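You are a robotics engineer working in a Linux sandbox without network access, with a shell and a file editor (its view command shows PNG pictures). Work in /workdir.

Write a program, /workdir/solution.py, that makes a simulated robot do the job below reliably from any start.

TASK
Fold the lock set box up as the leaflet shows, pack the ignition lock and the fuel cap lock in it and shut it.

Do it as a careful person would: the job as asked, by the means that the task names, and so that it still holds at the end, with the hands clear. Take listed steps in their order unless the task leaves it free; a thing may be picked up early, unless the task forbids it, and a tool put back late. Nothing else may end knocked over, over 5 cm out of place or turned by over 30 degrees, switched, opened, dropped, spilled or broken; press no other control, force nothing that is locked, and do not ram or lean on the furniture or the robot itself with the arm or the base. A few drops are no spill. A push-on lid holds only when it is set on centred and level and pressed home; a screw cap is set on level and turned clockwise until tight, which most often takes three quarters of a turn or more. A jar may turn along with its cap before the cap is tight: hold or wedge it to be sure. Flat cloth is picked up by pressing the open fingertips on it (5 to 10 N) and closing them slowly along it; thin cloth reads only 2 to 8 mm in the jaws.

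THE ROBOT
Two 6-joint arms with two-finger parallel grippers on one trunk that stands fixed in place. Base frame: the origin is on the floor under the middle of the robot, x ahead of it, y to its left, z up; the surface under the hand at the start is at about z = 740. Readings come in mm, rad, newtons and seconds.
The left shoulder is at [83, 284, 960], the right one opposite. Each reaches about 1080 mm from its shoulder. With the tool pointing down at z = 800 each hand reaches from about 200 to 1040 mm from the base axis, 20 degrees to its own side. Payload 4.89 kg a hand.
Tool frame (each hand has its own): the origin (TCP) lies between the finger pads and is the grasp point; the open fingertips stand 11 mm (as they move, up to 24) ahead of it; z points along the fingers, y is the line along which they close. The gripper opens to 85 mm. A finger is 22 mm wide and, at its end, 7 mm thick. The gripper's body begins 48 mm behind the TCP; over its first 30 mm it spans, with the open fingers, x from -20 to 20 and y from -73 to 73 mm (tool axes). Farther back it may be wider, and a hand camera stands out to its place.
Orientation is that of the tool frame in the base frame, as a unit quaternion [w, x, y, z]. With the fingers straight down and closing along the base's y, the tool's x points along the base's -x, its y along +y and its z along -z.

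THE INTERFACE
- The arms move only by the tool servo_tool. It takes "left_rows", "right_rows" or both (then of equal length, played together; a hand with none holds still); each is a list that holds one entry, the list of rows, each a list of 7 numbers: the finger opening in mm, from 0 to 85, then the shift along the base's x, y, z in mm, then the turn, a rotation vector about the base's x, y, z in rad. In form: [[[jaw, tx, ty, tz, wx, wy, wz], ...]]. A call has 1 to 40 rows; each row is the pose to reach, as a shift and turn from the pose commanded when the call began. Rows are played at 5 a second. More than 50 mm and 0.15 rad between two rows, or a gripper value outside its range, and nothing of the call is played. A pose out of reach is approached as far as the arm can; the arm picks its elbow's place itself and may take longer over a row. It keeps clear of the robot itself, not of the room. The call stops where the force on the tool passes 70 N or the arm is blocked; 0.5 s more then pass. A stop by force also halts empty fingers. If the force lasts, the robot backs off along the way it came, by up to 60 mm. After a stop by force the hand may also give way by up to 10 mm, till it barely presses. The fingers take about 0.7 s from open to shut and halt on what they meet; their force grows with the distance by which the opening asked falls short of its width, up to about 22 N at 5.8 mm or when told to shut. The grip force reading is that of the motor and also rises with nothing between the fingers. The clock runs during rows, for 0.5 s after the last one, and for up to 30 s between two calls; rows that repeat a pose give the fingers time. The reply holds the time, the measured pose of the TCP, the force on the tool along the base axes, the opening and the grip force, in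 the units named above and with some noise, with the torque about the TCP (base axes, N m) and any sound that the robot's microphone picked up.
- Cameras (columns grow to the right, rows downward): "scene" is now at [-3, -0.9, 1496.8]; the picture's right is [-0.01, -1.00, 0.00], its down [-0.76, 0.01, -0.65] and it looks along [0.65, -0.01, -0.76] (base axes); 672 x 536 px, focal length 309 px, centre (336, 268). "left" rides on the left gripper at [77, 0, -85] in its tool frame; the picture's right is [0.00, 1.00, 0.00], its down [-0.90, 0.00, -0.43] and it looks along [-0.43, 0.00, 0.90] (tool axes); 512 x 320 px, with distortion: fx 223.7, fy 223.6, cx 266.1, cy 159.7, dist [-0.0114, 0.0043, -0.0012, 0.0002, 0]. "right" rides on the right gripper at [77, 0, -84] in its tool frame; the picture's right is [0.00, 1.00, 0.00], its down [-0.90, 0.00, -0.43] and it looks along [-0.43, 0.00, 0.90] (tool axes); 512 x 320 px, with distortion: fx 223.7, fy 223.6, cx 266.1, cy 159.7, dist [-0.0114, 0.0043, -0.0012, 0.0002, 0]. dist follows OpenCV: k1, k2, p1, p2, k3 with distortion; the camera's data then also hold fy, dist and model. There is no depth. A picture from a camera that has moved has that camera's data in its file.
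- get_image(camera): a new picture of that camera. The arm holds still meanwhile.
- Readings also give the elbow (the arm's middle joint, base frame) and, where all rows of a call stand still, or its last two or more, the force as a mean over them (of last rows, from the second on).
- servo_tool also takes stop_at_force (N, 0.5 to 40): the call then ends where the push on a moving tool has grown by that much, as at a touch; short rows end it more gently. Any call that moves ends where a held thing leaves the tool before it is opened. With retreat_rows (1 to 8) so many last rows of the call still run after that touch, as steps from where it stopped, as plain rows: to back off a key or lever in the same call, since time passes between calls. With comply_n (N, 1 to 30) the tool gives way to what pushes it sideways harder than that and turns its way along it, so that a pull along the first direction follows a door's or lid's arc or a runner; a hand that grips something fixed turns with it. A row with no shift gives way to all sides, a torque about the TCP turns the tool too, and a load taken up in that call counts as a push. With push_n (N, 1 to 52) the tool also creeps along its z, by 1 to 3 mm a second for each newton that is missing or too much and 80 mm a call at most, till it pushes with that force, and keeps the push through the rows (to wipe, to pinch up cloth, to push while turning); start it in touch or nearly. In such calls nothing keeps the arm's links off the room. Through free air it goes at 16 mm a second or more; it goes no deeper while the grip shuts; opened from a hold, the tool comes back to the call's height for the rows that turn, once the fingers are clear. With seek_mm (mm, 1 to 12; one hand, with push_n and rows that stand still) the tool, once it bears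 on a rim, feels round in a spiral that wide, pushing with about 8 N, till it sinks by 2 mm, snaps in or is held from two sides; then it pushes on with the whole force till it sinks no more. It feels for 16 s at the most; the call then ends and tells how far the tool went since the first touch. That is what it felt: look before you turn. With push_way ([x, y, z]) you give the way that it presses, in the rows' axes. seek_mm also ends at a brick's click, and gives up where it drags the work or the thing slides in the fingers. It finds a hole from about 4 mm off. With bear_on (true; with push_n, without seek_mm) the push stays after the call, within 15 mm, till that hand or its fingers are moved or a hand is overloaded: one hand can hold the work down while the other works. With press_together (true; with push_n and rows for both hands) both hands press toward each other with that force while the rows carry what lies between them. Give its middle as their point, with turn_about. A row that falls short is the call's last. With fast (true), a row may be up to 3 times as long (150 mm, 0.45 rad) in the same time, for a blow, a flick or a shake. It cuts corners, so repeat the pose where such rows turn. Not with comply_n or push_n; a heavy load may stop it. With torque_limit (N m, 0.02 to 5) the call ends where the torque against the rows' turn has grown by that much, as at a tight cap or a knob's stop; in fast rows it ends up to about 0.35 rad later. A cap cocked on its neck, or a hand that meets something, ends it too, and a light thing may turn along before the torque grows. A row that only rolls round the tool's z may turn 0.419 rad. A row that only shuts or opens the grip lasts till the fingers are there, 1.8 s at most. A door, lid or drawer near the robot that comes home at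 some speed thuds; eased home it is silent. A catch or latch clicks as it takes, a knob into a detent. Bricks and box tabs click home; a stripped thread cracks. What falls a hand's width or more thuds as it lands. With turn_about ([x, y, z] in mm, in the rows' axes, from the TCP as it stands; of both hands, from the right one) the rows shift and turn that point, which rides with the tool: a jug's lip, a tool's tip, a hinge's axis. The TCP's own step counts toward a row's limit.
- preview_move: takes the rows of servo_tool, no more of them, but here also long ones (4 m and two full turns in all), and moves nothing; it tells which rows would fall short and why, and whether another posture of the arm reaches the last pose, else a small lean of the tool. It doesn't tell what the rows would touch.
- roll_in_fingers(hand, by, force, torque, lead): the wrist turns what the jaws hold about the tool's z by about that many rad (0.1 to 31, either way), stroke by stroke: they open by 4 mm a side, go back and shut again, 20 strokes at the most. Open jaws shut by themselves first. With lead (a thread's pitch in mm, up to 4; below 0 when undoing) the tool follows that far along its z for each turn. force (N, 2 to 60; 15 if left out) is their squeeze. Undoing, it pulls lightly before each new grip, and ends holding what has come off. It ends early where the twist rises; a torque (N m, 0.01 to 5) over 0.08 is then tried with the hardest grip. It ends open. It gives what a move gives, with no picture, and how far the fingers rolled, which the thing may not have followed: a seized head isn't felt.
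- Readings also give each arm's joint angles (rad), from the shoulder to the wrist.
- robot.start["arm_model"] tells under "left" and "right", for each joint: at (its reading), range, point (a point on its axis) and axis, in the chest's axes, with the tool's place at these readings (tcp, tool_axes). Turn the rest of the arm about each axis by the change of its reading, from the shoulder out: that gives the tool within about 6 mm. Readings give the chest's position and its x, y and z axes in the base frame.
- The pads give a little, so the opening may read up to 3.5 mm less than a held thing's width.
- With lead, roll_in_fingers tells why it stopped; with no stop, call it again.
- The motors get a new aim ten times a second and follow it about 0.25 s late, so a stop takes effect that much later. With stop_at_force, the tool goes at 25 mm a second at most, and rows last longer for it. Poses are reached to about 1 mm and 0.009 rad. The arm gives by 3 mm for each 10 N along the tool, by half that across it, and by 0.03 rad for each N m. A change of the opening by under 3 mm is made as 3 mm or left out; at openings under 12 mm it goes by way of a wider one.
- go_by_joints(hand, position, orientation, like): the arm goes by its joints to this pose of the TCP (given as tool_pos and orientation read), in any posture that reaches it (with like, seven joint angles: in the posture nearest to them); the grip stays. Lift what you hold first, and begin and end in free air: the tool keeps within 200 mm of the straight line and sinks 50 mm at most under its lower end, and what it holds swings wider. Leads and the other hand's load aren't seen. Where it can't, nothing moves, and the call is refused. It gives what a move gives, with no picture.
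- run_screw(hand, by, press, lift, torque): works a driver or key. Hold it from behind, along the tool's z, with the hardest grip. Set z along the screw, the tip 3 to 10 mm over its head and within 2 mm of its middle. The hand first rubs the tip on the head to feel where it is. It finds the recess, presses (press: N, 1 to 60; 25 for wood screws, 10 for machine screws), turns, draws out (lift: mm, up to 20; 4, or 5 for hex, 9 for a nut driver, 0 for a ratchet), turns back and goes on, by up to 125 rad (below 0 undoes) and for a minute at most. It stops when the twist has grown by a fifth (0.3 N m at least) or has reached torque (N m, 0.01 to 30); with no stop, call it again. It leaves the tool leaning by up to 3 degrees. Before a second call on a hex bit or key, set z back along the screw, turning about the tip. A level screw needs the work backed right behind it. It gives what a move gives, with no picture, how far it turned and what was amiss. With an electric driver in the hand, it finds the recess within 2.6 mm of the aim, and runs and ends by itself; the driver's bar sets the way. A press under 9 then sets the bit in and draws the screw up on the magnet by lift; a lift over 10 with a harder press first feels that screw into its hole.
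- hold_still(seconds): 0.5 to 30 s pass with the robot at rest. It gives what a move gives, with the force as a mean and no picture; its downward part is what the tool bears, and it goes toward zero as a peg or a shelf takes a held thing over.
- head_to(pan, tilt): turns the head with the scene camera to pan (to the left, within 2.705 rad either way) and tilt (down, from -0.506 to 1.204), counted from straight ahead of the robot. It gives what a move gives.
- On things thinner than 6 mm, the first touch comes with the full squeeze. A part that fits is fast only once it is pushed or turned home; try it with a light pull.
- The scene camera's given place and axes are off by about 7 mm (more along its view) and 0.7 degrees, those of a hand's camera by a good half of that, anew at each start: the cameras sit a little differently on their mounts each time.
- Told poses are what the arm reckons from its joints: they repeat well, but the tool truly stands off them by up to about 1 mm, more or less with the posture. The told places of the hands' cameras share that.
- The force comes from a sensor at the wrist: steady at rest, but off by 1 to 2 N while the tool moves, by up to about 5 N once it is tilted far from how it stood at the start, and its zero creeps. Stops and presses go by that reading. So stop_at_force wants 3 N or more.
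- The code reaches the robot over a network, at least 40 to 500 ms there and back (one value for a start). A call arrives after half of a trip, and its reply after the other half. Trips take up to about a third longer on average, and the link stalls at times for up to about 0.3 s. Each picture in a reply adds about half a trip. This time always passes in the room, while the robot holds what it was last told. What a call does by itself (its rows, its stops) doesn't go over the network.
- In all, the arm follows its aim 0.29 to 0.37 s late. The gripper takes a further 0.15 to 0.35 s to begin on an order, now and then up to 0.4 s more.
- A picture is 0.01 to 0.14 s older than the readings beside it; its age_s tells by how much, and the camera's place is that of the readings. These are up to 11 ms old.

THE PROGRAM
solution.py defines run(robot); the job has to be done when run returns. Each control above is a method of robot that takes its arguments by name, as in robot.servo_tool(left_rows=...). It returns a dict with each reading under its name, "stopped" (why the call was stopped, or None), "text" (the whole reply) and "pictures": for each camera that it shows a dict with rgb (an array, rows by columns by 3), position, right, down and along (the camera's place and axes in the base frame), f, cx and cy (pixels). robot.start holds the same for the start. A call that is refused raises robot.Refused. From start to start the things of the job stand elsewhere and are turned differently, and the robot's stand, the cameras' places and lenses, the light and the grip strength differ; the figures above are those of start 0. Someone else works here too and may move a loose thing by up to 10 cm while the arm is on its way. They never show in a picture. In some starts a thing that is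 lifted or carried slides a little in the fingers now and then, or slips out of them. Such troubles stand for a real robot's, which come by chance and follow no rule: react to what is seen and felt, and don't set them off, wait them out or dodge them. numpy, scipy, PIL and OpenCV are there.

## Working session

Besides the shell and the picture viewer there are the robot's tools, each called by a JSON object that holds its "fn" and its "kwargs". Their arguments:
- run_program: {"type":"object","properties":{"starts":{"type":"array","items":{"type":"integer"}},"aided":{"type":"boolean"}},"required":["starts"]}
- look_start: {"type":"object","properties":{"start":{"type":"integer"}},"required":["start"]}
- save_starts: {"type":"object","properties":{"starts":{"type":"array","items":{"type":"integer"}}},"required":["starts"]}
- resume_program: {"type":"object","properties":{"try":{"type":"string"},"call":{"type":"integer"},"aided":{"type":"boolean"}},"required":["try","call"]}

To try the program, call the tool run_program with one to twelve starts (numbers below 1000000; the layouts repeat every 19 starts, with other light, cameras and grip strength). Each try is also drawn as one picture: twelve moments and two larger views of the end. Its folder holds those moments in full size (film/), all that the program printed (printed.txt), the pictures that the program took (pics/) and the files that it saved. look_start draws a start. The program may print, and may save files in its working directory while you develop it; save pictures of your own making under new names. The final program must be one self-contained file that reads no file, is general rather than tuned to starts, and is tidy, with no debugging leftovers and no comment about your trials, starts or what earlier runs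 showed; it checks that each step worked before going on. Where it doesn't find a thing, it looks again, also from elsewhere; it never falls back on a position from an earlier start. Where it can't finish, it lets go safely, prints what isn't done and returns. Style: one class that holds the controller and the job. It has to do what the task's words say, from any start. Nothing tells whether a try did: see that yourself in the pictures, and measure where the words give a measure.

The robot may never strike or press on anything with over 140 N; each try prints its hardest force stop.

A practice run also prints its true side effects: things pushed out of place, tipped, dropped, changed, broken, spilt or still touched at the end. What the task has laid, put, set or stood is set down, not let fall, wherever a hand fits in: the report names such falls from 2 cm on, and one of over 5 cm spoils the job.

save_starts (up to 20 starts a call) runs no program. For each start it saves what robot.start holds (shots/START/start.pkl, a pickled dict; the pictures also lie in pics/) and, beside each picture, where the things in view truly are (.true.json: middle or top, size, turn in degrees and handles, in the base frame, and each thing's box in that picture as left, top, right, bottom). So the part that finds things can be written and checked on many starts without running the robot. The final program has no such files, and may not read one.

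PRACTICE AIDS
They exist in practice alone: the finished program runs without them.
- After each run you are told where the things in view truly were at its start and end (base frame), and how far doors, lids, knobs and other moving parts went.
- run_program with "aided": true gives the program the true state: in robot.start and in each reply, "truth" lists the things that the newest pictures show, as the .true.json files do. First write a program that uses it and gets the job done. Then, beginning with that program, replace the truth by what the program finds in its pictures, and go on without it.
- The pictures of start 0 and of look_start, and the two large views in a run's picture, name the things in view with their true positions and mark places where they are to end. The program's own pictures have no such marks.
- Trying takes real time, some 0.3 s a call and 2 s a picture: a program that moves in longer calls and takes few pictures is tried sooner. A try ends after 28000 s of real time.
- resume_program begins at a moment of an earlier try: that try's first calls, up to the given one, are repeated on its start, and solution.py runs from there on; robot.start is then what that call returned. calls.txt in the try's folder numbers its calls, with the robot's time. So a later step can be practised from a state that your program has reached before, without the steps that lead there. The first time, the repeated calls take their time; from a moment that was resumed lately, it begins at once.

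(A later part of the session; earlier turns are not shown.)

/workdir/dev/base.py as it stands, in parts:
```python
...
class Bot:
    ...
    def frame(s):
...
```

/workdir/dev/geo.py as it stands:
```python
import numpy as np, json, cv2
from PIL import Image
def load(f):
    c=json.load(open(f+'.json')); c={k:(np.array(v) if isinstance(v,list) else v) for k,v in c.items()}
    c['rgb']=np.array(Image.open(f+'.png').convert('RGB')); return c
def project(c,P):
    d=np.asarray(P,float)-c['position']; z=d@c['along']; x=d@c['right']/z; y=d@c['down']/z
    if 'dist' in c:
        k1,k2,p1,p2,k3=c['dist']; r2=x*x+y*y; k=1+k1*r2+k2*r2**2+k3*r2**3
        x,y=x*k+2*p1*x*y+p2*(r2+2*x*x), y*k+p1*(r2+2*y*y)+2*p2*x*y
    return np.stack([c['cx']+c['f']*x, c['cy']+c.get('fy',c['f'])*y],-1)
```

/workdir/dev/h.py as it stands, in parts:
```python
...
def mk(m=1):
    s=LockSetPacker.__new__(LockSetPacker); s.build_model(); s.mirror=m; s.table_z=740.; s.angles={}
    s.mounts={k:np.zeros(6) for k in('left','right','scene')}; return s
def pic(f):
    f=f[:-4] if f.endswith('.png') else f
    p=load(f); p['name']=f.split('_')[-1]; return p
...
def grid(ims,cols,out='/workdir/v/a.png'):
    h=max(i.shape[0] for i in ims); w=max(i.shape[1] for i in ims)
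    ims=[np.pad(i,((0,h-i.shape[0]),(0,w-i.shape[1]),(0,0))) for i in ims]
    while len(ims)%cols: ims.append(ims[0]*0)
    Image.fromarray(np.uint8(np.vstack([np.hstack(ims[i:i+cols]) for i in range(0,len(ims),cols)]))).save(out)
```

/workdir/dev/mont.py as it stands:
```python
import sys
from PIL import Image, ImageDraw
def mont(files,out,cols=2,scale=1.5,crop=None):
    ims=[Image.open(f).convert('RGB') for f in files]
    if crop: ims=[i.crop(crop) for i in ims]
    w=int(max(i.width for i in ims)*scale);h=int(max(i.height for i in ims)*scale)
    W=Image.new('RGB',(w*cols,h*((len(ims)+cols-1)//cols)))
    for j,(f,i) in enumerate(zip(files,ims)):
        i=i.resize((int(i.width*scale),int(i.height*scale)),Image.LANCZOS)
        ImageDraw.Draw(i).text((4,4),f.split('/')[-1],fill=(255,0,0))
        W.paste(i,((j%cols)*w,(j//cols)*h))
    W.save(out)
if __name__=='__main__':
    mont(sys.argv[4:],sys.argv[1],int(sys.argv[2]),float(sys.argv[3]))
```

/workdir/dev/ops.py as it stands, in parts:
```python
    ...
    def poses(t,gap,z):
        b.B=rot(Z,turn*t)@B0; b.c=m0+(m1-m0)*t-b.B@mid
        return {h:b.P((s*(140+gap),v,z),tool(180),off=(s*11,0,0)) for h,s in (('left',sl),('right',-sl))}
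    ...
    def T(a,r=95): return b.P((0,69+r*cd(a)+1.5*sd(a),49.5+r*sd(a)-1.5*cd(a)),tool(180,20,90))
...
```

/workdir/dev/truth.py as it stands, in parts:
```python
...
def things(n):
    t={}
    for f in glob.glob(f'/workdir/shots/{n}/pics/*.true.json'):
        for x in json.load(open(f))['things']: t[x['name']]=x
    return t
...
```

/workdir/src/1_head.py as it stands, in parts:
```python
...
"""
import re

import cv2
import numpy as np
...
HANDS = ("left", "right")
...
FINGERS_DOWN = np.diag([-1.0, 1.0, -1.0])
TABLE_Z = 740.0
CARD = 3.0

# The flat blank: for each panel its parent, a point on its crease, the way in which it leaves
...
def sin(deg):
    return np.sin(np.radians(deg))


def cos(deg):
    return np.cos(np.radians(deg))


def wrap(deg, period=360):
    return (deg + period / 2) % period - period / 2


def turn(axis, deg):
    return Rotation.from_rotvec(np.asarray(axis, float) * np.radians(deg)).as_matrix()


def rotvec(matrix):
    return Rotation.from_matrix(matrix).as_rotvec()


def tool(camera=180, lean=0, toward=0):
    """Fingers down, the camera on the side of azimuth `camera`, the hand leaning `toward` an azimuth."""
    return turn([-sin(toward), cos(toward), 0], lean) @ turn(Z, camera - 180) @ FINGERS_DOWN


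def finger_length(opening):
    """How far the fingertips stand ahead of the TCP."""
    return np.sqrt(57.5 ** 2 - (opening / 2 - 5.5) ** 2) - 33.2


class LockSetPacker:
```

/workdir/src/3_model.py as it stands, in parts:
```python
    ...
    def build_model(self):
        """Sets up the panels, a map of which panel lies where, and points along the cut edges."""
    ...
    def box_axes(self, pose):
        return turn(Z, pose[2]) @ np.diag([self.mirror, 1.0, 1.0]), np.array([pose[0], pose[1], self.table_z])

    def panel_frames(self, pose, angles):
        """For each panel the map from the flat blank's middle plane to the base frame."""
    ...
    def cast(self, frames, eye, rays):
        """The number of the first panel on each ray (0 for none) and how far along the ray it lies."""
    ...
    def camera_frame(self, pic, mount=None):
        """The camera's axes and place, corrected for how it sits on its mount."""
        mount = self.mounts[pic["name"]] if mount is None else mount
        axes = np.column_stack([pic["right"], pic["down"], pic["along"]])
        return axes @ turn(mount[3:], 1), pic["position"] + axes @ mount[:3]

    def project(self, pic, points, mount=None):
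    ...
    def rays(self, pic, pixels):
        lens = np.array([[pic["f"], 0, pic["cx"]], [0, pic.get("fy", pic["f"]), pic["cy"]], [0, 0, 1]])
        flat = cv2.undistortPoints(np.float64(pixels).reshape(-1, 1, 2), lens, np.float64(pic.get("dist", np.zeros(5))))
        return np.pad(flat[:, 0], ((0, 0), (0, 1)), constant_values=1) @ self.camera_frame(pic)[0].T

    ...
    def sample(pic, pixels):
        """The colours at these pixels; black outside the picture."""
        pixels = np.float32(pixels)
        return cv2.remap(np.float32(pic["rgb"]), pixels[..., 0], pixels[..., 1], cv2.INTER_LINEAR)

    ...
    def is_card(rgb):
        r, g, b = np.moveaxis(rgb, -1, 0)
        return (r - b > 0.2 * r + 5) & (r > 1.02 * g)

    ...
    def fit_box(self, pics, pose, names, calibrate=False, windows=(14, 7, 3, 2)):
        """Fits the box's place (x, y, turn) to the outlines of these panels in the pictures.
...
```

View /workdir/v/a.png

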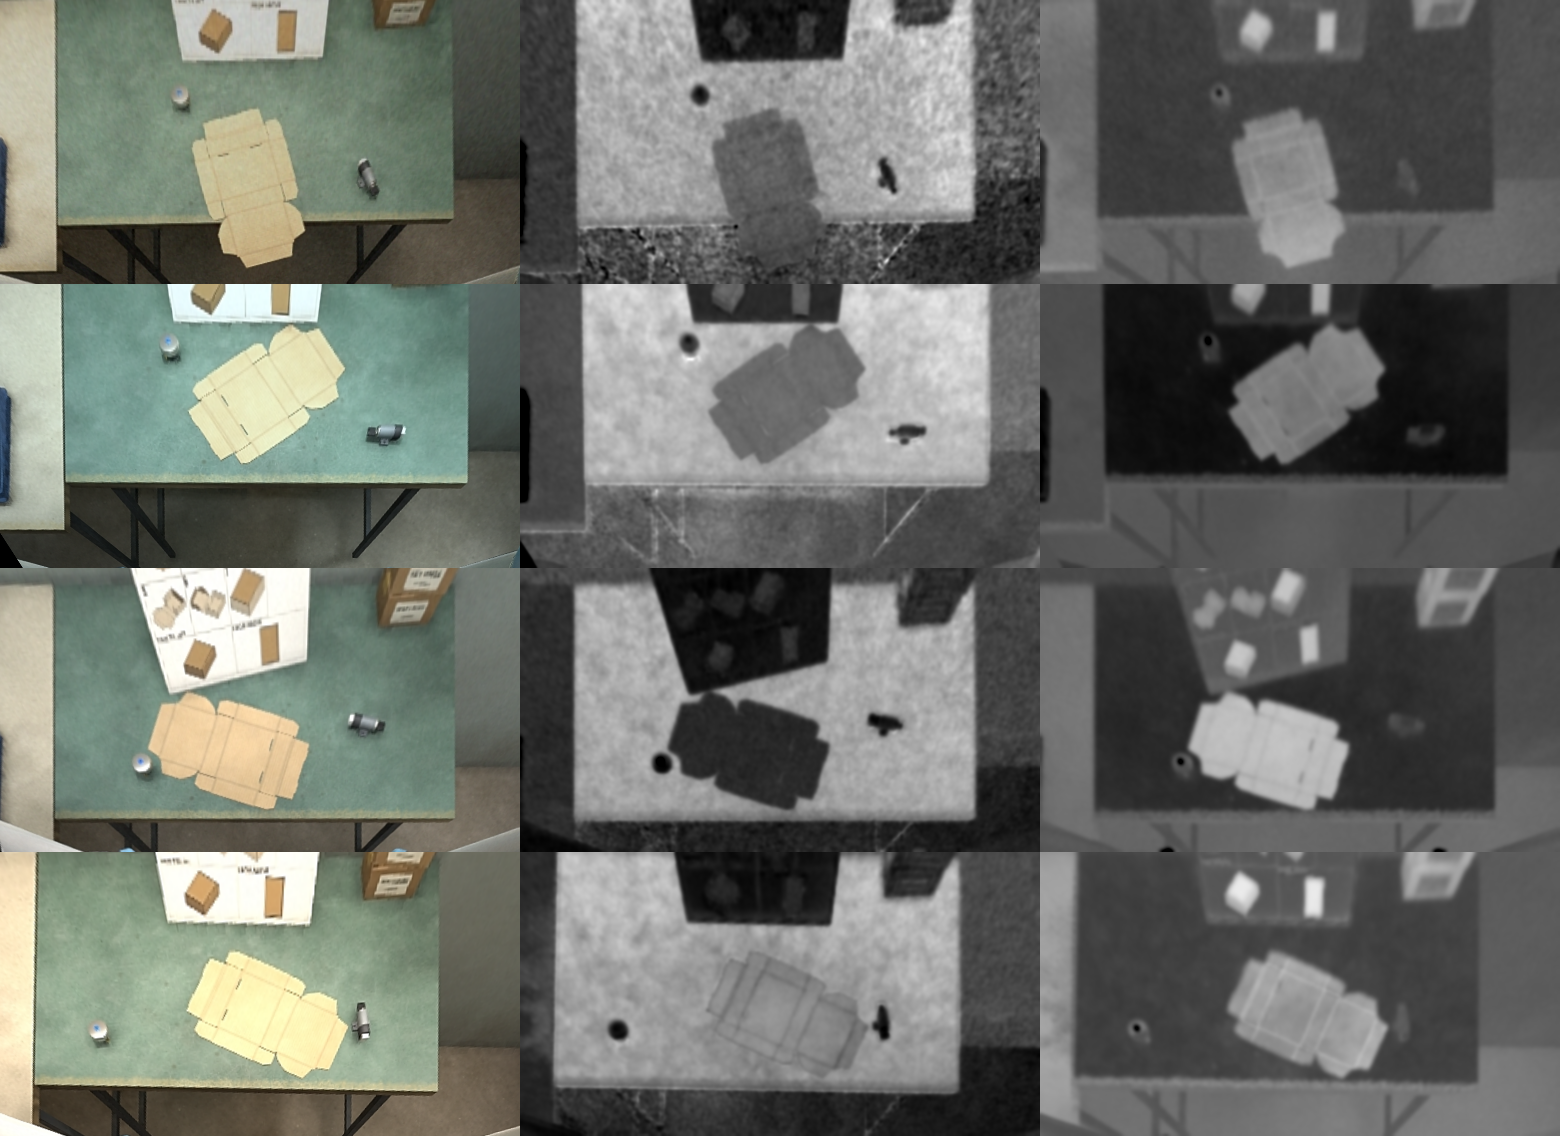

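```bash
cd /workdir && python3 - <<'E'
import sys; sys.path.insert(0,'dev')
from truth import things
for n in (16,8,3): print([ {k:v for k,v in x.items() if k!='box'} for k,x in things(n).items() if not k.startswith('lock set box') and 'lock' not in k])
E
ls pics start0/pics runs/002_start0/pics runs/003_start0/pics | head -60
```

```text
[]
[]
[]
pics:

runs/002_start0/pics:
000_left.json
000_left.png
000_right.json
000_right.png
000_scene.json
000_scene.png
003_right.json
003_right.png
006_right.json
006_right.png
008_right.json
008_right.png
011_right.json
011_right.png
013_right.json
013_right.png
015_right.json
015_right.png
018_right.json
018_right.png
022_right.json
022_right.png
024_right.json
024_right.png
027_right.json
027_right.png
029_right.json
029_right.png
030_scene.json
030_scene.png

runs/003_start0/pics:
000_left.json
000_left.png
000_right.json
000_right.png
000_scene.json
000_scene.png
006_left.json
006_left.png
010_left.json
010_left.png
013_left.json
013_left.png
017_left.json
017_left.png
021_left.json
021_left.png
026_left.json
026_left.png
030_left.json
030_left.png
033_left.json
033_left.png

start0/pics:
000_left.json
```

```bash
cd /workdir && cat > dev/t2.py <<'E'
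exec(open('/workdir/dev/h.py').read())
s=mk()
# leaflet corners by hand: show the scene crop and a hand view
a=[cv2.resize(pic('runs/028_start16/pics/002_scene')['rgb'][120:330,230:460],None,fx=3,fy=3,interpolation=cv2.INTER_CUBIC)]
for f in ('029_right','024_right'): a.append(cv2.resize(pic('runs/002_start0/pics/'+f)['rgb'],None,fx=1.3,fy=1.3))
grid(a,3)
E
python3 dev/t2.py; python3 dev/mont.py v/m.png 4 0.7 runs/002_start0/pics/0[0-2][1-9]_right.png
```

```text
(no output)
```

View /workdir/v/m.png

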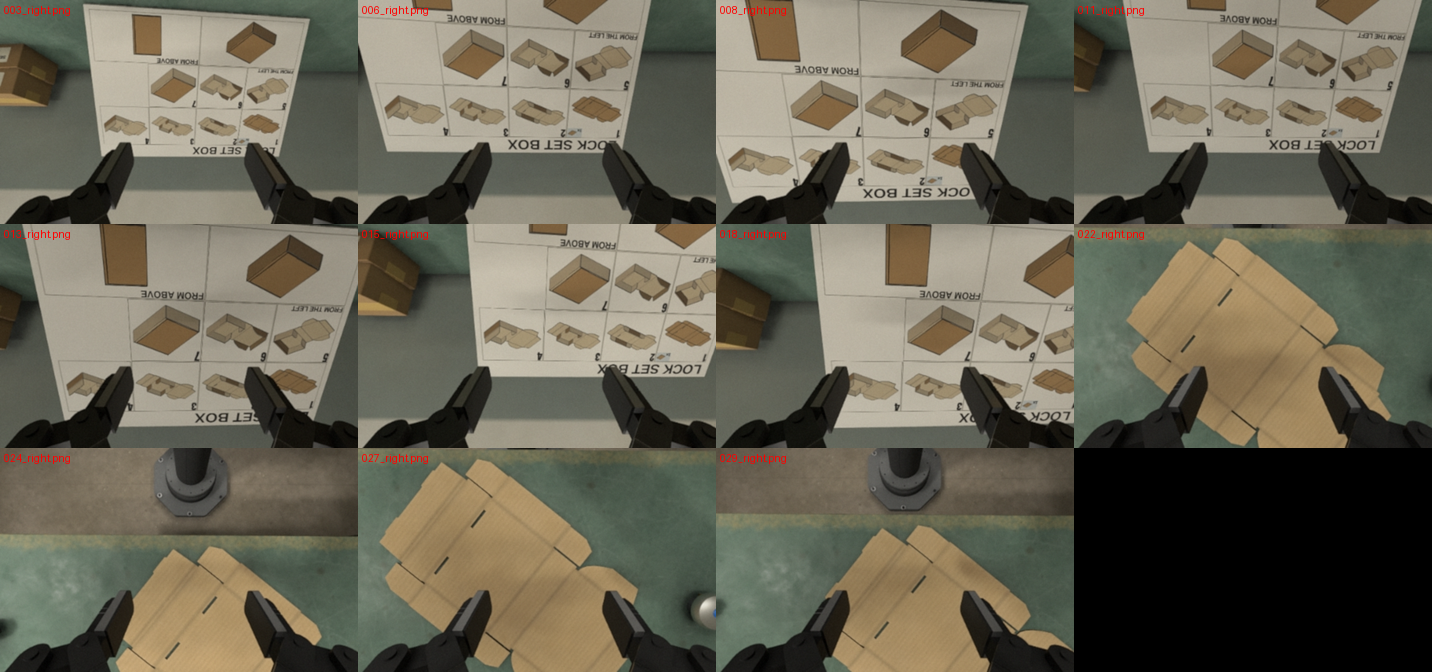

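```bash
cd /workdir && cat > dev/t2.py <<'E'
exec(open('/workdir/dev/h.py').read())
s=mk()
p=pic('runs/002_start0/pics/003_right'); q=pic('runs/002_start0/pics/013_right')
def tri(a,b):
    A=0;B=0
    for P,uv in ((p,a),(q,b)):
        d=s.rays(P,np.array([uv]))[0]; d/=np.linalg.norm(d); M=np.eye(3)-np.outer(d,d); A=A+M;B=B+M@P['position']
    return np.linalg.solve(A,B)
def ong(P,uv): d=s.rays(P,np.array([uv]))[0]; return P['position']+d*(740-P['position'][2])/d[2]
print(ong(p,(84/.7,4/.7)),ong(p,(309/.7,11/.7)), tri((112/.7,156/.7),(66/.7,(425-224)/.7)))
ims=[cv2.resize(pic('runs/002_start0/pics/'+f)['rgb'][::-1,::-1][90:270,40:490],None,fx=3.5,fy=3.5,interpolation=cv2.INTER_CUBIC) for f in ('011_right',)]
grid(ims,1)
E
python3 dev/t2.py
```

```text
[ 907.82 -132.9   740.  ] [920.52 281.15 740.  ] [1018.24 -109.65  998.59]
```

View /workdir/v/a.png

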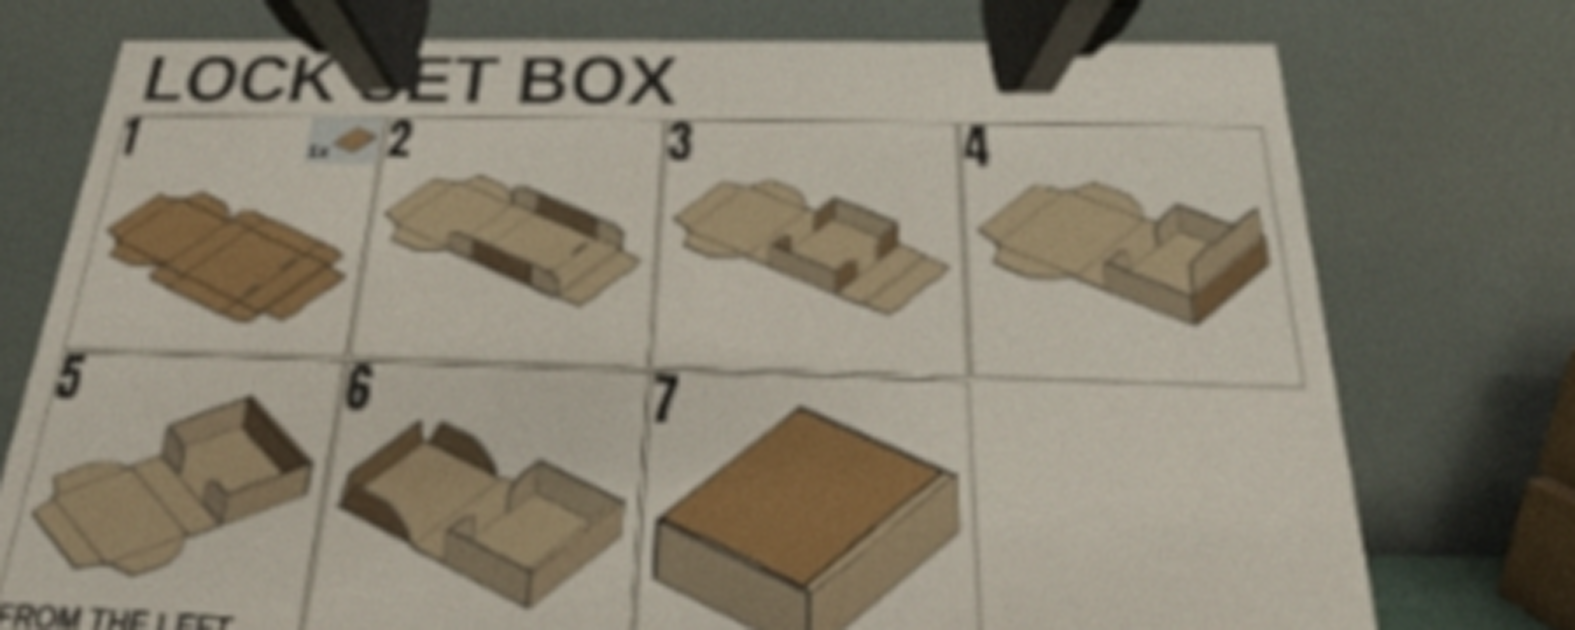

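```bash
cd /workdir && python3 - <<'E'
s=open('src/1_head.py').read()
s=s.replace('''TABLE_Z = 740.0
CARD = 3.0
''','''CAMERA_ON_TOOL = np.array([77.0, 0.0, -85.0])
UPRIGHT_REACH = 900.0
TABLE_Z = 740.0
CARD = 3.0

# The map of the table: cells of MAP_CELL mm, rows along the base's x and columns along its y.
MAP_CELL = 3.0
MAP = np.stack(np.meshgrid(np.arange(270, 1170, MAP_CELL), np.arange(-780, 780, MAP_CELL), indexing="ij"), -1)

# For each lock: the width at which it is gripped, the radius of a circle round it, its weight,
# its place in the box and the hand's azimuth when it is set down there.
LOCKS = {
    "ignition lock": {"width": 30, "radius": 55, "weight": 2.9, "place": (-30, 3), "azimuth": 230},
    "fuel cap lock": {"width": 56, "radius": 28, "weight": 1.6, "place": (46, 2), "azimuth": 180},
}

# The part of the table that the box and the fingers need while the box is folded.
WORK_AREA = [(-30, -225), (30, -225), (100, -180), (172, -130), (172, 130), (160, 235), (80, 295), (25, 335),
             (-25, 335), (-80, 295), (-160, 235), (-172, 130), (-172, -130), (-100, -180)]

# Pairs of opposite edges by which two fingertips can slide the flat blank: a point and its outward normal.
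BLANK_GRIPS = [(((0, -170), (0, -1)), ((0, 284.5), (0, 1)))] + [
    (((-140, b), (-1, 0)), ((140, b), (1, 0))) for b in (40, 0, -40)]
''').replace('import re\n\nimport cv2','import itertools\nimport re\n\nimport cv2')
s=s.replace('class LockSetPacker:\n','class LockSetPacker:\n    """The controller of both arms and the job. A step that cannot be done raises RuntimeError."""\n')
open('src/1_head.py','w').write(s)
s=open('src/3_model.py').read().replace('self.table_z','TABLE_Z')
s=s.replace("return (r - b > 0.2 * r + 5) & (r > 1.02 * g)","return (r - b > 0.12 * r + 5) & (r > 0.96 * g)")
open('src/3_model.py','w').write(s)
E
cat > src/2_motion.py <<'E'

    def __init__(self, robot):
        self.robot = robot
        self.reply = robot.start
        self.sounds = ""
        self.rise = {hand: 0.0 for hand in HANDS}
        self.aim = {hand: self.measured(hand) for hand in HANDS}
        self.shoulders = {hand: self.shoulder(hand) for hand in HANDS}
        self.mounts = {camera: np.zeros(6) for camera in ("scene",) + HANDS}
        self.mirror, self.front_hand, self.lid_hand = 1, "right", "left"
        self.box = np.array([700.0, 0.0, 0.0])
        self.angles = {}
        self.table_edge = self.clearance = self.floor_room = None
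        self.loose = []
        self.build_model()

    # ------------------------------------------------------------------ readings

    def call(self, name, **arguments):
        reply = getattr(self.robot, name)(**arguments)
        if "left_tool_pos" in reply:
            self.reply = reply
        self.sounds += " ".join(re.findall(r"heard: (.*)", reply["text"]))
        return reply

    def picture(self, camera):
        pic = dict(self.call("get_image", camera=camera)["pictures"][camera], name=camera)
        pic["position"] = pic["position"] - Z * self.rise.get(camera, 0.0)
        return pic

    def shoulder(self, hand):
        """Where the arm's first, upright axis stands."""
        start = self.robot.start
        point = np.array(start["arm_model"][hand]["joints"][0]["point"])
        return (start["chest position"] + point @ np.array(start["chest axes"]))[:2]

    def measured(self, hand):
        w, x, y, z = self.reply[hand + "_orientation"]
        return (np.array(self.reply[hand + "_tool_pos"]) - Z * self.rise[hand],
                Rotation.from_quat([x, y, z, w]).as_matrix(), float(np.clip(self.opening(hand), 0, 85)))

    def opening(self, hand):
        return self.reply[hand + "_gripper_width"]

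    def force(self, hand):
        """The force on the tool in the box's frame."""
        force = self.reply.get(hand + "_mean force", self.reply[hand + "_contact_force"])
        return np.array(force) @ self.box_axes(self.box)[0]

    def tip(self, hand, edge=(0, 0, 0)):
        """Where the fingertips are in the box's frame; `edge` is a point beside their middle."""
        position, matrix, opening = self.measured(hand)
        axes, origin = self.box_axes(self.box)
        return (position + matrix @ [edge[0], edge[1] * self.mirror, edge[2] + finger_length(opening)] - origin) @ axes

    # ------------------------------------------------------------------ moving

    def at(self, point, matrix, jaw=0, edge=(0, 0, 0), box=None):
        """The pose (TCP, axes, opening) that puts the fingertips at a point of the box's frame."""
        axes, origin = self.box_axes(self.box if box is None else box)
        matrix = axes @ matrix @ np.diag([1, self.mirror, 1])
        offset = [edge[0], edge[1] * self.mirror, edge[2] + finger_length(jaw)]
        return origin + axes @ np.asarray(point, float) - matrix @ offset, matrix, jaw

    def reach_lean(self, hand, point):
        """The turn that leans a hand toward its shoulder as far as it takes to reach this point."""
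        way = self.shoulders[hand] - point[:2]
        far = np.linalg.norm(way)
        return turn([-way[1] / far, way[0] / far, 0], np.clip((far - UPRIGHT_REACH) / 4.5, 0, 28))

    def move(self, paths, step=40, holding=False, **limits):
        """Takes each hand in `paths` through its poses, in rows of `step` mm at most.

        Returns False if the move ended early at a touch that was asked for, or because what the
        hand was `holding` left it."""
        rows = {hand: [self.aim[hand]] for hand in paths}
        for goals in zip(*paths.values()):
            legs = [(rows[hand], *rows[hand][-1][:2], *goal) for hand, goal in zip(paths, goals)]
            count = int(max(max(np.linalg.norm(p1 - p0) / step, np.linalg.norm(rotvec(r1 @ r0.T)) / 0.13)
                            for _, p0, r0, p1, r1, _ in legs)) + 1
            for row, p0, r0, p1, r1, jaw in legs:
                spin = np.degrees(rotvec(r1 @ r0.T))
                row += [(p0 + (p1 - p0) * t, turn(spin, t) @ r0, jaw) for t in np.arange(1, count + 1) / count]
        done, total, restarts = 1, len(next(iter(rows.values()))), 0
        while done < total:
            batch = {hand: [[float(jaw), *(p - self.aim[hand][0]).tolist(), *rotvec(r @ self.aim[hand][1].T).tolist()]
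                            for p, r, jaw in rows[hand][done:done + 40]] for hand in rows}
            count = min(next((i for i, row in enumerate(part) if np.linalg.norm(row[4:]) > 2.6), len(part))
                        for part in batch.values())
            stopped = self.call("servo_tool", **{hand + "_rows": [batch[hand][:count]] for hand in rows},
                                **limits)["stopped"]
            if not stopped:
                done += count
                self.aim.update({hand: rows[hand][done - 1] for hand in rows})
                continue
            self.aim.update({hand: self.measured(hand)[:2] + (rows[hand][done][2],) for hand in rows})
            if "stop_at_force" in limits or (holding and "left the tool" in stopped):
                return False
            restarts += 1
            if "left the tool" not in stopped or restarts > 8:
                raise RuntimeError("a move was stopped: " + stopped)
            row = re.search(r"row (\d+)", stopped)
            done += max(int(row.group(1)) - 1, 0) if row else 0
        return True

    def go(self, hand, *poses, **options):
        return self.move({hand: poses}, **options)

    def shift(self, hand, by=(0, 0, 0), jaw=None, **options):
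        position, matrix, opening = self.aim[hand]
        position = position + self.box_axes(self.box)[0] @ np.asarray(by, float)
        return self.go(hand, (position, matrix, opening if jaw is None else jaw), **options)

    def wait(self, seconds):
        self.call("hold_still", seconds=seconds)

    def lifted(self, hand, height):
        """The hand's pose, raised if need be until the fingertips are this high over the table."""
        position, matrix, jaw = self.aim[hand]
        return position + Z * max(height - self.tip(hand)[2], 0), matrix, jaw

    def aside(self, hand):
        return np.array([480.0, np.sign(self.shoulders[hand][1]) * 500, TABLE_Z + 360]), FINGERS_DOWN, 85

    def stand_aside(self, *hands):
        self.move({hand: [self.lifted(hand, 150), self.aside(hand)] for hand in hands or HANDS}, step=48)

    def view_pose(self, hand, point, height, camera=180, lean=0):
        """The pose from which the hand's camera, `height` over the table, has this point in clear view."""
        matrix = tool(camera, lean, camera + 180)
        for _ in range(2):
            sight = matrix @ [-sin(12), 0, cos(12)]
            position = np.array([*point[:2], TABLE_Z]) + sight * height / sight[2] - matrix @ CAMERA_ON_TOOL
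            pose, matrix = (position, matrix, 85), self.reach_lean(hand, position) @ matrix
        return pose

    def look_from(self, poses):
        """Brings the hands to these poses, lets them settle and takes a picture with each."""
        self.move({hand: [self.lifted(hand, 100), pose, pose, pose] for hand, pose in poses.items()})
        return [self.picture(hand) for hand in poses]
E
python3 - <<'E'
import pickle
s=pickle.load(open('/workdir/shots/3/start.pkl','rb')); print(str(s['arm_model'])[:500]); print(s['chest position'],s['chest axes'])
E
grep -h -o "heard[^|]*" runs/01[5-7]*/log.txt | sort | uniq -c; grep -h -o "STOP.*" runs/0*/log.txt | cut -c1-140 | sed 's/[0-9.]\+/N/g' | sort | uniq -c
```

```text
{'left': {'at': [-0.88942, -0.24714, 0.0, 2.17049, 1.92353, 1.57027, -0.88942], 'range': [[-2.96706, 2.96706], [-1.65806, 1.95477], [0.0, 0.0], [0.03491, 2.86234], [-1.15192, 4.76475], [-2.96706, 2.96706], [-3.05433, 3.05433]], 'point': [[60.0, 420.0, 0.0], [167.2, 333.1, 0.0], [167.2, 333.1, 0.0], [0.0, 334.9, 412.1], [231.7, 620.6, 276.7], [330.3, 540.6, 276.7], [393.4, 618.3, 176.7]], 'axis': [[0.0, 0.0, -1.0], [-0.7767, 0.6299, 0.0], [0.0, 0.0, 0.0], [-0.7767, 0.6299, 0.0], [0.7767, -0.6299,
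[0.2, 0.2, 959.8] [[1.0, -0.0002, 0.0], [0.0002, 1.0, 0.0], [0.0, 0.0, 1.0]]
      1 heard: click, click
      4 STOP stopped in row N (left hand): the force on the tool changed by as much as was asked; the commanded pose now li
      1 STOP stopped in row N (right hand): the force on the tool changed by as much as was asked; the commanded pose now 
      4 STOP stopped in row N (right hand): the force on the tool changed by as much as was asked; the commanded pose now l
      4 STOP stopped in row N (right hand): the force on the tool changed by as much as was asked; the commanded pose now lies on the row's line, as
      2 STOP stopped in row N (right hand): the held thing left the tool; the commanded pose is now the measured one
```

```bash
cd /workdir && python3 - <<'E'
s=open('src/2_motion.py').read()
s=s.replace('''start["arm_model"][hand]["joints"][0]["point"]''','''start["arm_model"][hand]["point"][0]''')
open('src/2_motion.py','w').write(s)
E
cat > src/4_see.py <<'E'

    def flat_panels(self):
        """The panels that still lie flat on the table, and the tray's walls once they are locked."""
        flat = set()
        for name, panel in self.panels.items():
            if not self.angles.get(name) and (panel[0] is None or panel[0] in flat):
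                flat.add(name)
        walls = ("front", "rim", "side+", "side-") if self.angles.get("inner") == 90 else ()
        return [name for name in self.panels if name in flat or name in walls]

    def top_view(self, pic, grid, height=0):
        """What a picture shows on a level grid, which of it is the box, and the pixels behind it."""
        points = np.dstack([grid, np.full(grid.shape[:2], TABLE_Z + height)])
        eye, pixels = self.camera_frame(pic)[1], self.project(pic, points)
        box = self.cast(self.panel_frames(self.box, self.angles), eye, points - eye)[0] > 0
        return self.sample(pic, pixels), box, pixels

    def search_box(self, pic):
        """Looks for the box's shape all over the head camera's picture and takes its place if it fits."""
        grid, eye = MAP[::2, ::2], self.camera_frame(pic)[1]
        warmth = np.float32(self.top_view(pic, grid)[0] @ [2.0, -1.0, -1.0])
        patch = np.stack(np.meshgrid(*[np.arange(-55, 56) * 2 * MAP_CELL] * 2, [TABLE_Z], indexing="ij"), -1)[:, :, 0]
        rays = patch + [*self.box[:2], 0] - eye
        found = []
        for yaw in self.box[2] + np.arange(-180, 180, 4):
            shape = self.cast(self.panel_frames([*self.box[:2], yaw], self.angles), eye, rays)[0] > 0
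            ring = ndimage.binary_dilation(shape, iterations=4) & ~shape
            score = cv2.filter2D(warmth, -1, np.float32(shape / shape.sum() - ring / ring.sum()))
            found.append((score.max(), *grid.reshape(-1, 2)[score.argmax()], wrap(yaw)))
        pose, agreement = self.fit_box([pic], max(found)[1:], list(self.panels))
        if agreement > 0.4:
            self.box = pose
        return agreement > 0.4

    def foreign(self, top, box):
        """Where a top view shows neither the green table nor the box's card."""
        top = cv2.GaussianBlur(top, (0, 0), 1.2)
        green = top @ [-1.0, 2.0, -1.0] > 0.068 * top.sum(-1)
        return ~green & ~(ndimage.binary_dilation(box, iterations=3) & self.is_card(top))

    @staticmethod
    def blobs(mask, grid):
        """The patches of a mask that are big enough for a lock: their middles, headings and lengths."""
        cell = abs(grid[1, 0, 0] - grid[0, 0, 0])
        labels, count = ndimage.label(ndimage.binary_opening(mask, iterations=int(4 / cell)))
        found = []
        for k in range(1, count + 1):
            points = grid[labels == k]
            if len(points) * cell ** 2 > 700:
                axes = np.linalg.svd(points - points.mean(0), full_matrices=False)[2]
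                low, high = np.percentile(points @ axes.T, [0.5, 99.5], axis=0)
                found.append({"middle": (low + high) / 2 @ axes, "length": high[0] - low[0], "mask": labels == k,
                              "heading": np.degrees(np.arctan2(axes[0, 1], axes[0, 0]))})
        return found

    def map_table(self, pic):
        """Finds the table's front edge, the room that the furniture leaves and the loose things."""
        top, box, _ = self.top_view(pic, MAP)
        x = MAP[:, 0, 0]
        profile = np.nanmedian(np.where(box | (abs(MAP[..., 1]) > 450), np.nan, top[..., 1]), axis=1)
        self.table_edge = x[np.argmax(ndimage.gaussian_filter1d(profile, 1, order=1) * (x > 330) * (x < 720))]
        other = self.foreign(top, box) & (MAP[..., 0] > self.table_edge + 10)
        fixed = cv2.morphologyEx(np.uint8(other), cv2.MORPH_OPEN, np.ones((29, 29), np.uint8))
        fixed = ndimage.binary_propagation(fixed, mask=other & (cv2.dilate(fixed, np.ones((29, 29))) > 0)
                                           & ((top.max(-1) > 0.8 * np.median(top.max(-1)[fixed > 0])) | (fixed > 0)))
        self.clearance = ndimage.distance_transform_edt(~fixed) * MAP_CELL
        self.floor_room = np.minimum(self.clearance, ndimage.distance_transform_edt(~box) * MAP_CELL)
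        eye = self.camera_frame(pic)[1]
        self.loose = []
        for blob in self.blobs(other & (self.clearance > 2 * MAP_CELL), MAP):
            blob["middle"] += (eye[:2] - blob["middle"]) * 17 / (eye[2] - TABLE_Z)
            if 35 < blob["length"] < 170 and self.stretch(blob["middle"]) < 1050:
                self.loose.append(blob)

    def stretch(self, point):
        """How far the nearer arm has to reach for a point."""
        return min(np.linalg.norm(point[:2] - shoulder) for shoulder in self.shoulders.values())

    @staticmethod
    def on_map(values, points):
        cells = np.clip(np.round((np.asarray(points)[..., :2] - MAP[0, 0]) / MAP_CELL), 0, np.array(MAP.shape[:2]) - 1)
        return values[cells[..., 0].astype(int), cells[..., 1].astype(int)]

    def survey(self):
        """Takes the hands out of the way and maps the table with the head camera."""
        self.stand_aside()
        for pan, tilt in ((0, 0.85), (0.3, 0.75), (-0.3, 0.95)):
            self.call("head_to", pan=pan, tilt=tilt)
            pic = self.picture("scene")
            if self.search_box(pic):
                self.map_table(pic)
                return pic
        raise RuntimeError("the box is nowhere to be seen")
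E
cat > dev/t2.py <<'E'
exec(open('/workdir/dev/h.py').read())
from truth import things
TR=json.load(open('dev/truth.json'))['pose']; ims=[]
for n,f in [(n,f'runs/028_start{n}/pics/002_scene') for n in (3,8,16,18)]+[(n,f'shots/{n}/pics/000_scene') for n in range(19)]:
    s=mk(); s.box=np.array([700.,0,0]); s.shoulders={'left':np.array([60,420.]),'right':np.array([60,-420.])}; p=pic(f); t=time.time()
    ok=s.search_box(p); s.map_table(p); T=things(n); L=[np.array(T[k]['centre'][:2]) for k in('ignition lock','fuel cap lock')]
    print(n,ok,(s.box-TR[n]).round(1),round(s.fit_box([p],s.box,list(s.panels),windows=(2,))[1],2),s.table_edge,round(time.time()-t,1),[(int(np.argmin([np.linalg.norm(b['middle']-l) for l in L])),int(min(np.linalg.norm(b['middle']-l) for l in L)),int(b['length'])) for b in s.loose])
    im=s.top_view(p,MAP)[0]; im[s.clearance==0]*=[1,.5,.5]; im[abs(MAP[...,0]-s.table_edge)<1]=[255,0,0]
    for b in s.loose: im[b['mask']]=[255,0,255]
    ims.append(cv2.resize(im[::-1,::-1],None,fx=.75,fy=.75))
grid(ims[:16],4)
E
python3 dev/t2.py
```

```text
3 True [-9.9  3.   0.4] 0.96 483.0 1.0 [(0, 12, 110), (1, 9, 59)]
8 True [12.8 10.5  0.1] 0.92 555.0 1.0 [(0, 316, 147), (0, 6, 107), (1, 36, 57)]
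16 True [ 5.7 -2.6  0.1] 1.0 399.0 1.0 [(1, 11, 63), (0, 2, 107)]
18 True [-3.  -4.8 -0.7] 0.99 441.0 1.0 [(0, 373, 74), (1, 159, 83), (0, 10, 107), (1, 16, 63)]
0 True [-0.1 20.3  0.8] 1.0 444.0 1.0 [(0, 19, 100), (1, 27, 59)]
1 True [ 5.6 -6.  -0.5] 0.97 450.0 1.0 [(0, 5, 98), (1, 17, 62), (0, 357, 55), (0, 353, 102)]
2 True [13.2 -1.4  0.1] 1.0 507.0 1.0 [(1, 18, 66), (0, 8, 97), (0, 289, 84), (0, 212, 105)]
3 True [-9.8  3.   0.5] 0.98 483.0 1.0 [(0, 10, 110), (1, 9, 60), (0, 370, 146)]
4 True [ 2.8 10.5  0.5] 0.99 447.0 0.9 [(0, 7, 105), (1, 16, 62)]
5 True [-2.2 -4.4  0.1] 0.86 543.0 0.9 [(0, 6, 112), (0, 332, 42), (1, 5, 58)]
6 True [-9.2 20.2  0.1] 0.94 441.0 0.9 [(0, 30, 104), (1, 17, 58), (1, 278, 82)]
7 True [ 10.7 -20.6  -0.6] 0.99 552.0 1.0 [(1, 25, 60), (0, 39, 115)]
8 True [12.8 10.6  0.1] 0.92 555.0 1.0 [(0, 6, 107), (1, 37, 58), (1, 268, 113)]
9 True [-1.5 -2.5 -0.2] 0.99 543.0 0.9 [(0, 6, 107), (1, 12, 69), (0, 225, 127)]
10 True [-2.8 12.4  0.1] 0.94 543.0 1.0 [(0, 8, 114), (1, 21, 62), (0, 309, 52)]
11 True [-2.2 -5.4  0.4] 1.0 543.0 1.0 [(1, 6, 55), (0, 653, 72), (1, 428, 121)]
12 True [-15.4  -5.3   0.8] 0.88 432.0 1.0 [(1, 13, 57), (0, 9, 109), (0, 303, 61), (0, 194, 49)]
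13 True [-20.7  -8.3  -1. ] 0.99 528.0 1.0 [(0, 25, 112), (1, 11, 60), (0, 338, 113), (1, 386, 115)]
14 True [ 0.5 -2.9 -0.3] 1.0 492.0 1.0 [(0, 7, 105), (1, 11, 65), (1, 99, 158)]
15 True [ 0.8 -6.   0.2] 1.0 444.0 1.0 [(0, 15, 109), (0, 249, 144), (1, 7, 55)]
16 True [ 5.7 -2.6  0.1] 1.0 399.0 1.0 [(1, 11, 62), (0, 1, 106), (0, 264, 72), (1, 418, 112), (1, 522, 63)]
17 True [-2.3 -1.9  0.2] 1.0 540.0 1.1 [(0, 471, 76), (0, 399, 82), (0, 341, 39), (0, 366, 103), (1, 3, 55), (1, 229, 135), (1, 266, 70)]
18 True [-2.8 -4.7 -0.6] 0.98 441.0 1.0 [(0, 10, 106), (1, 16, 63), (0, 270, 138), (1, 440, 71)]
```

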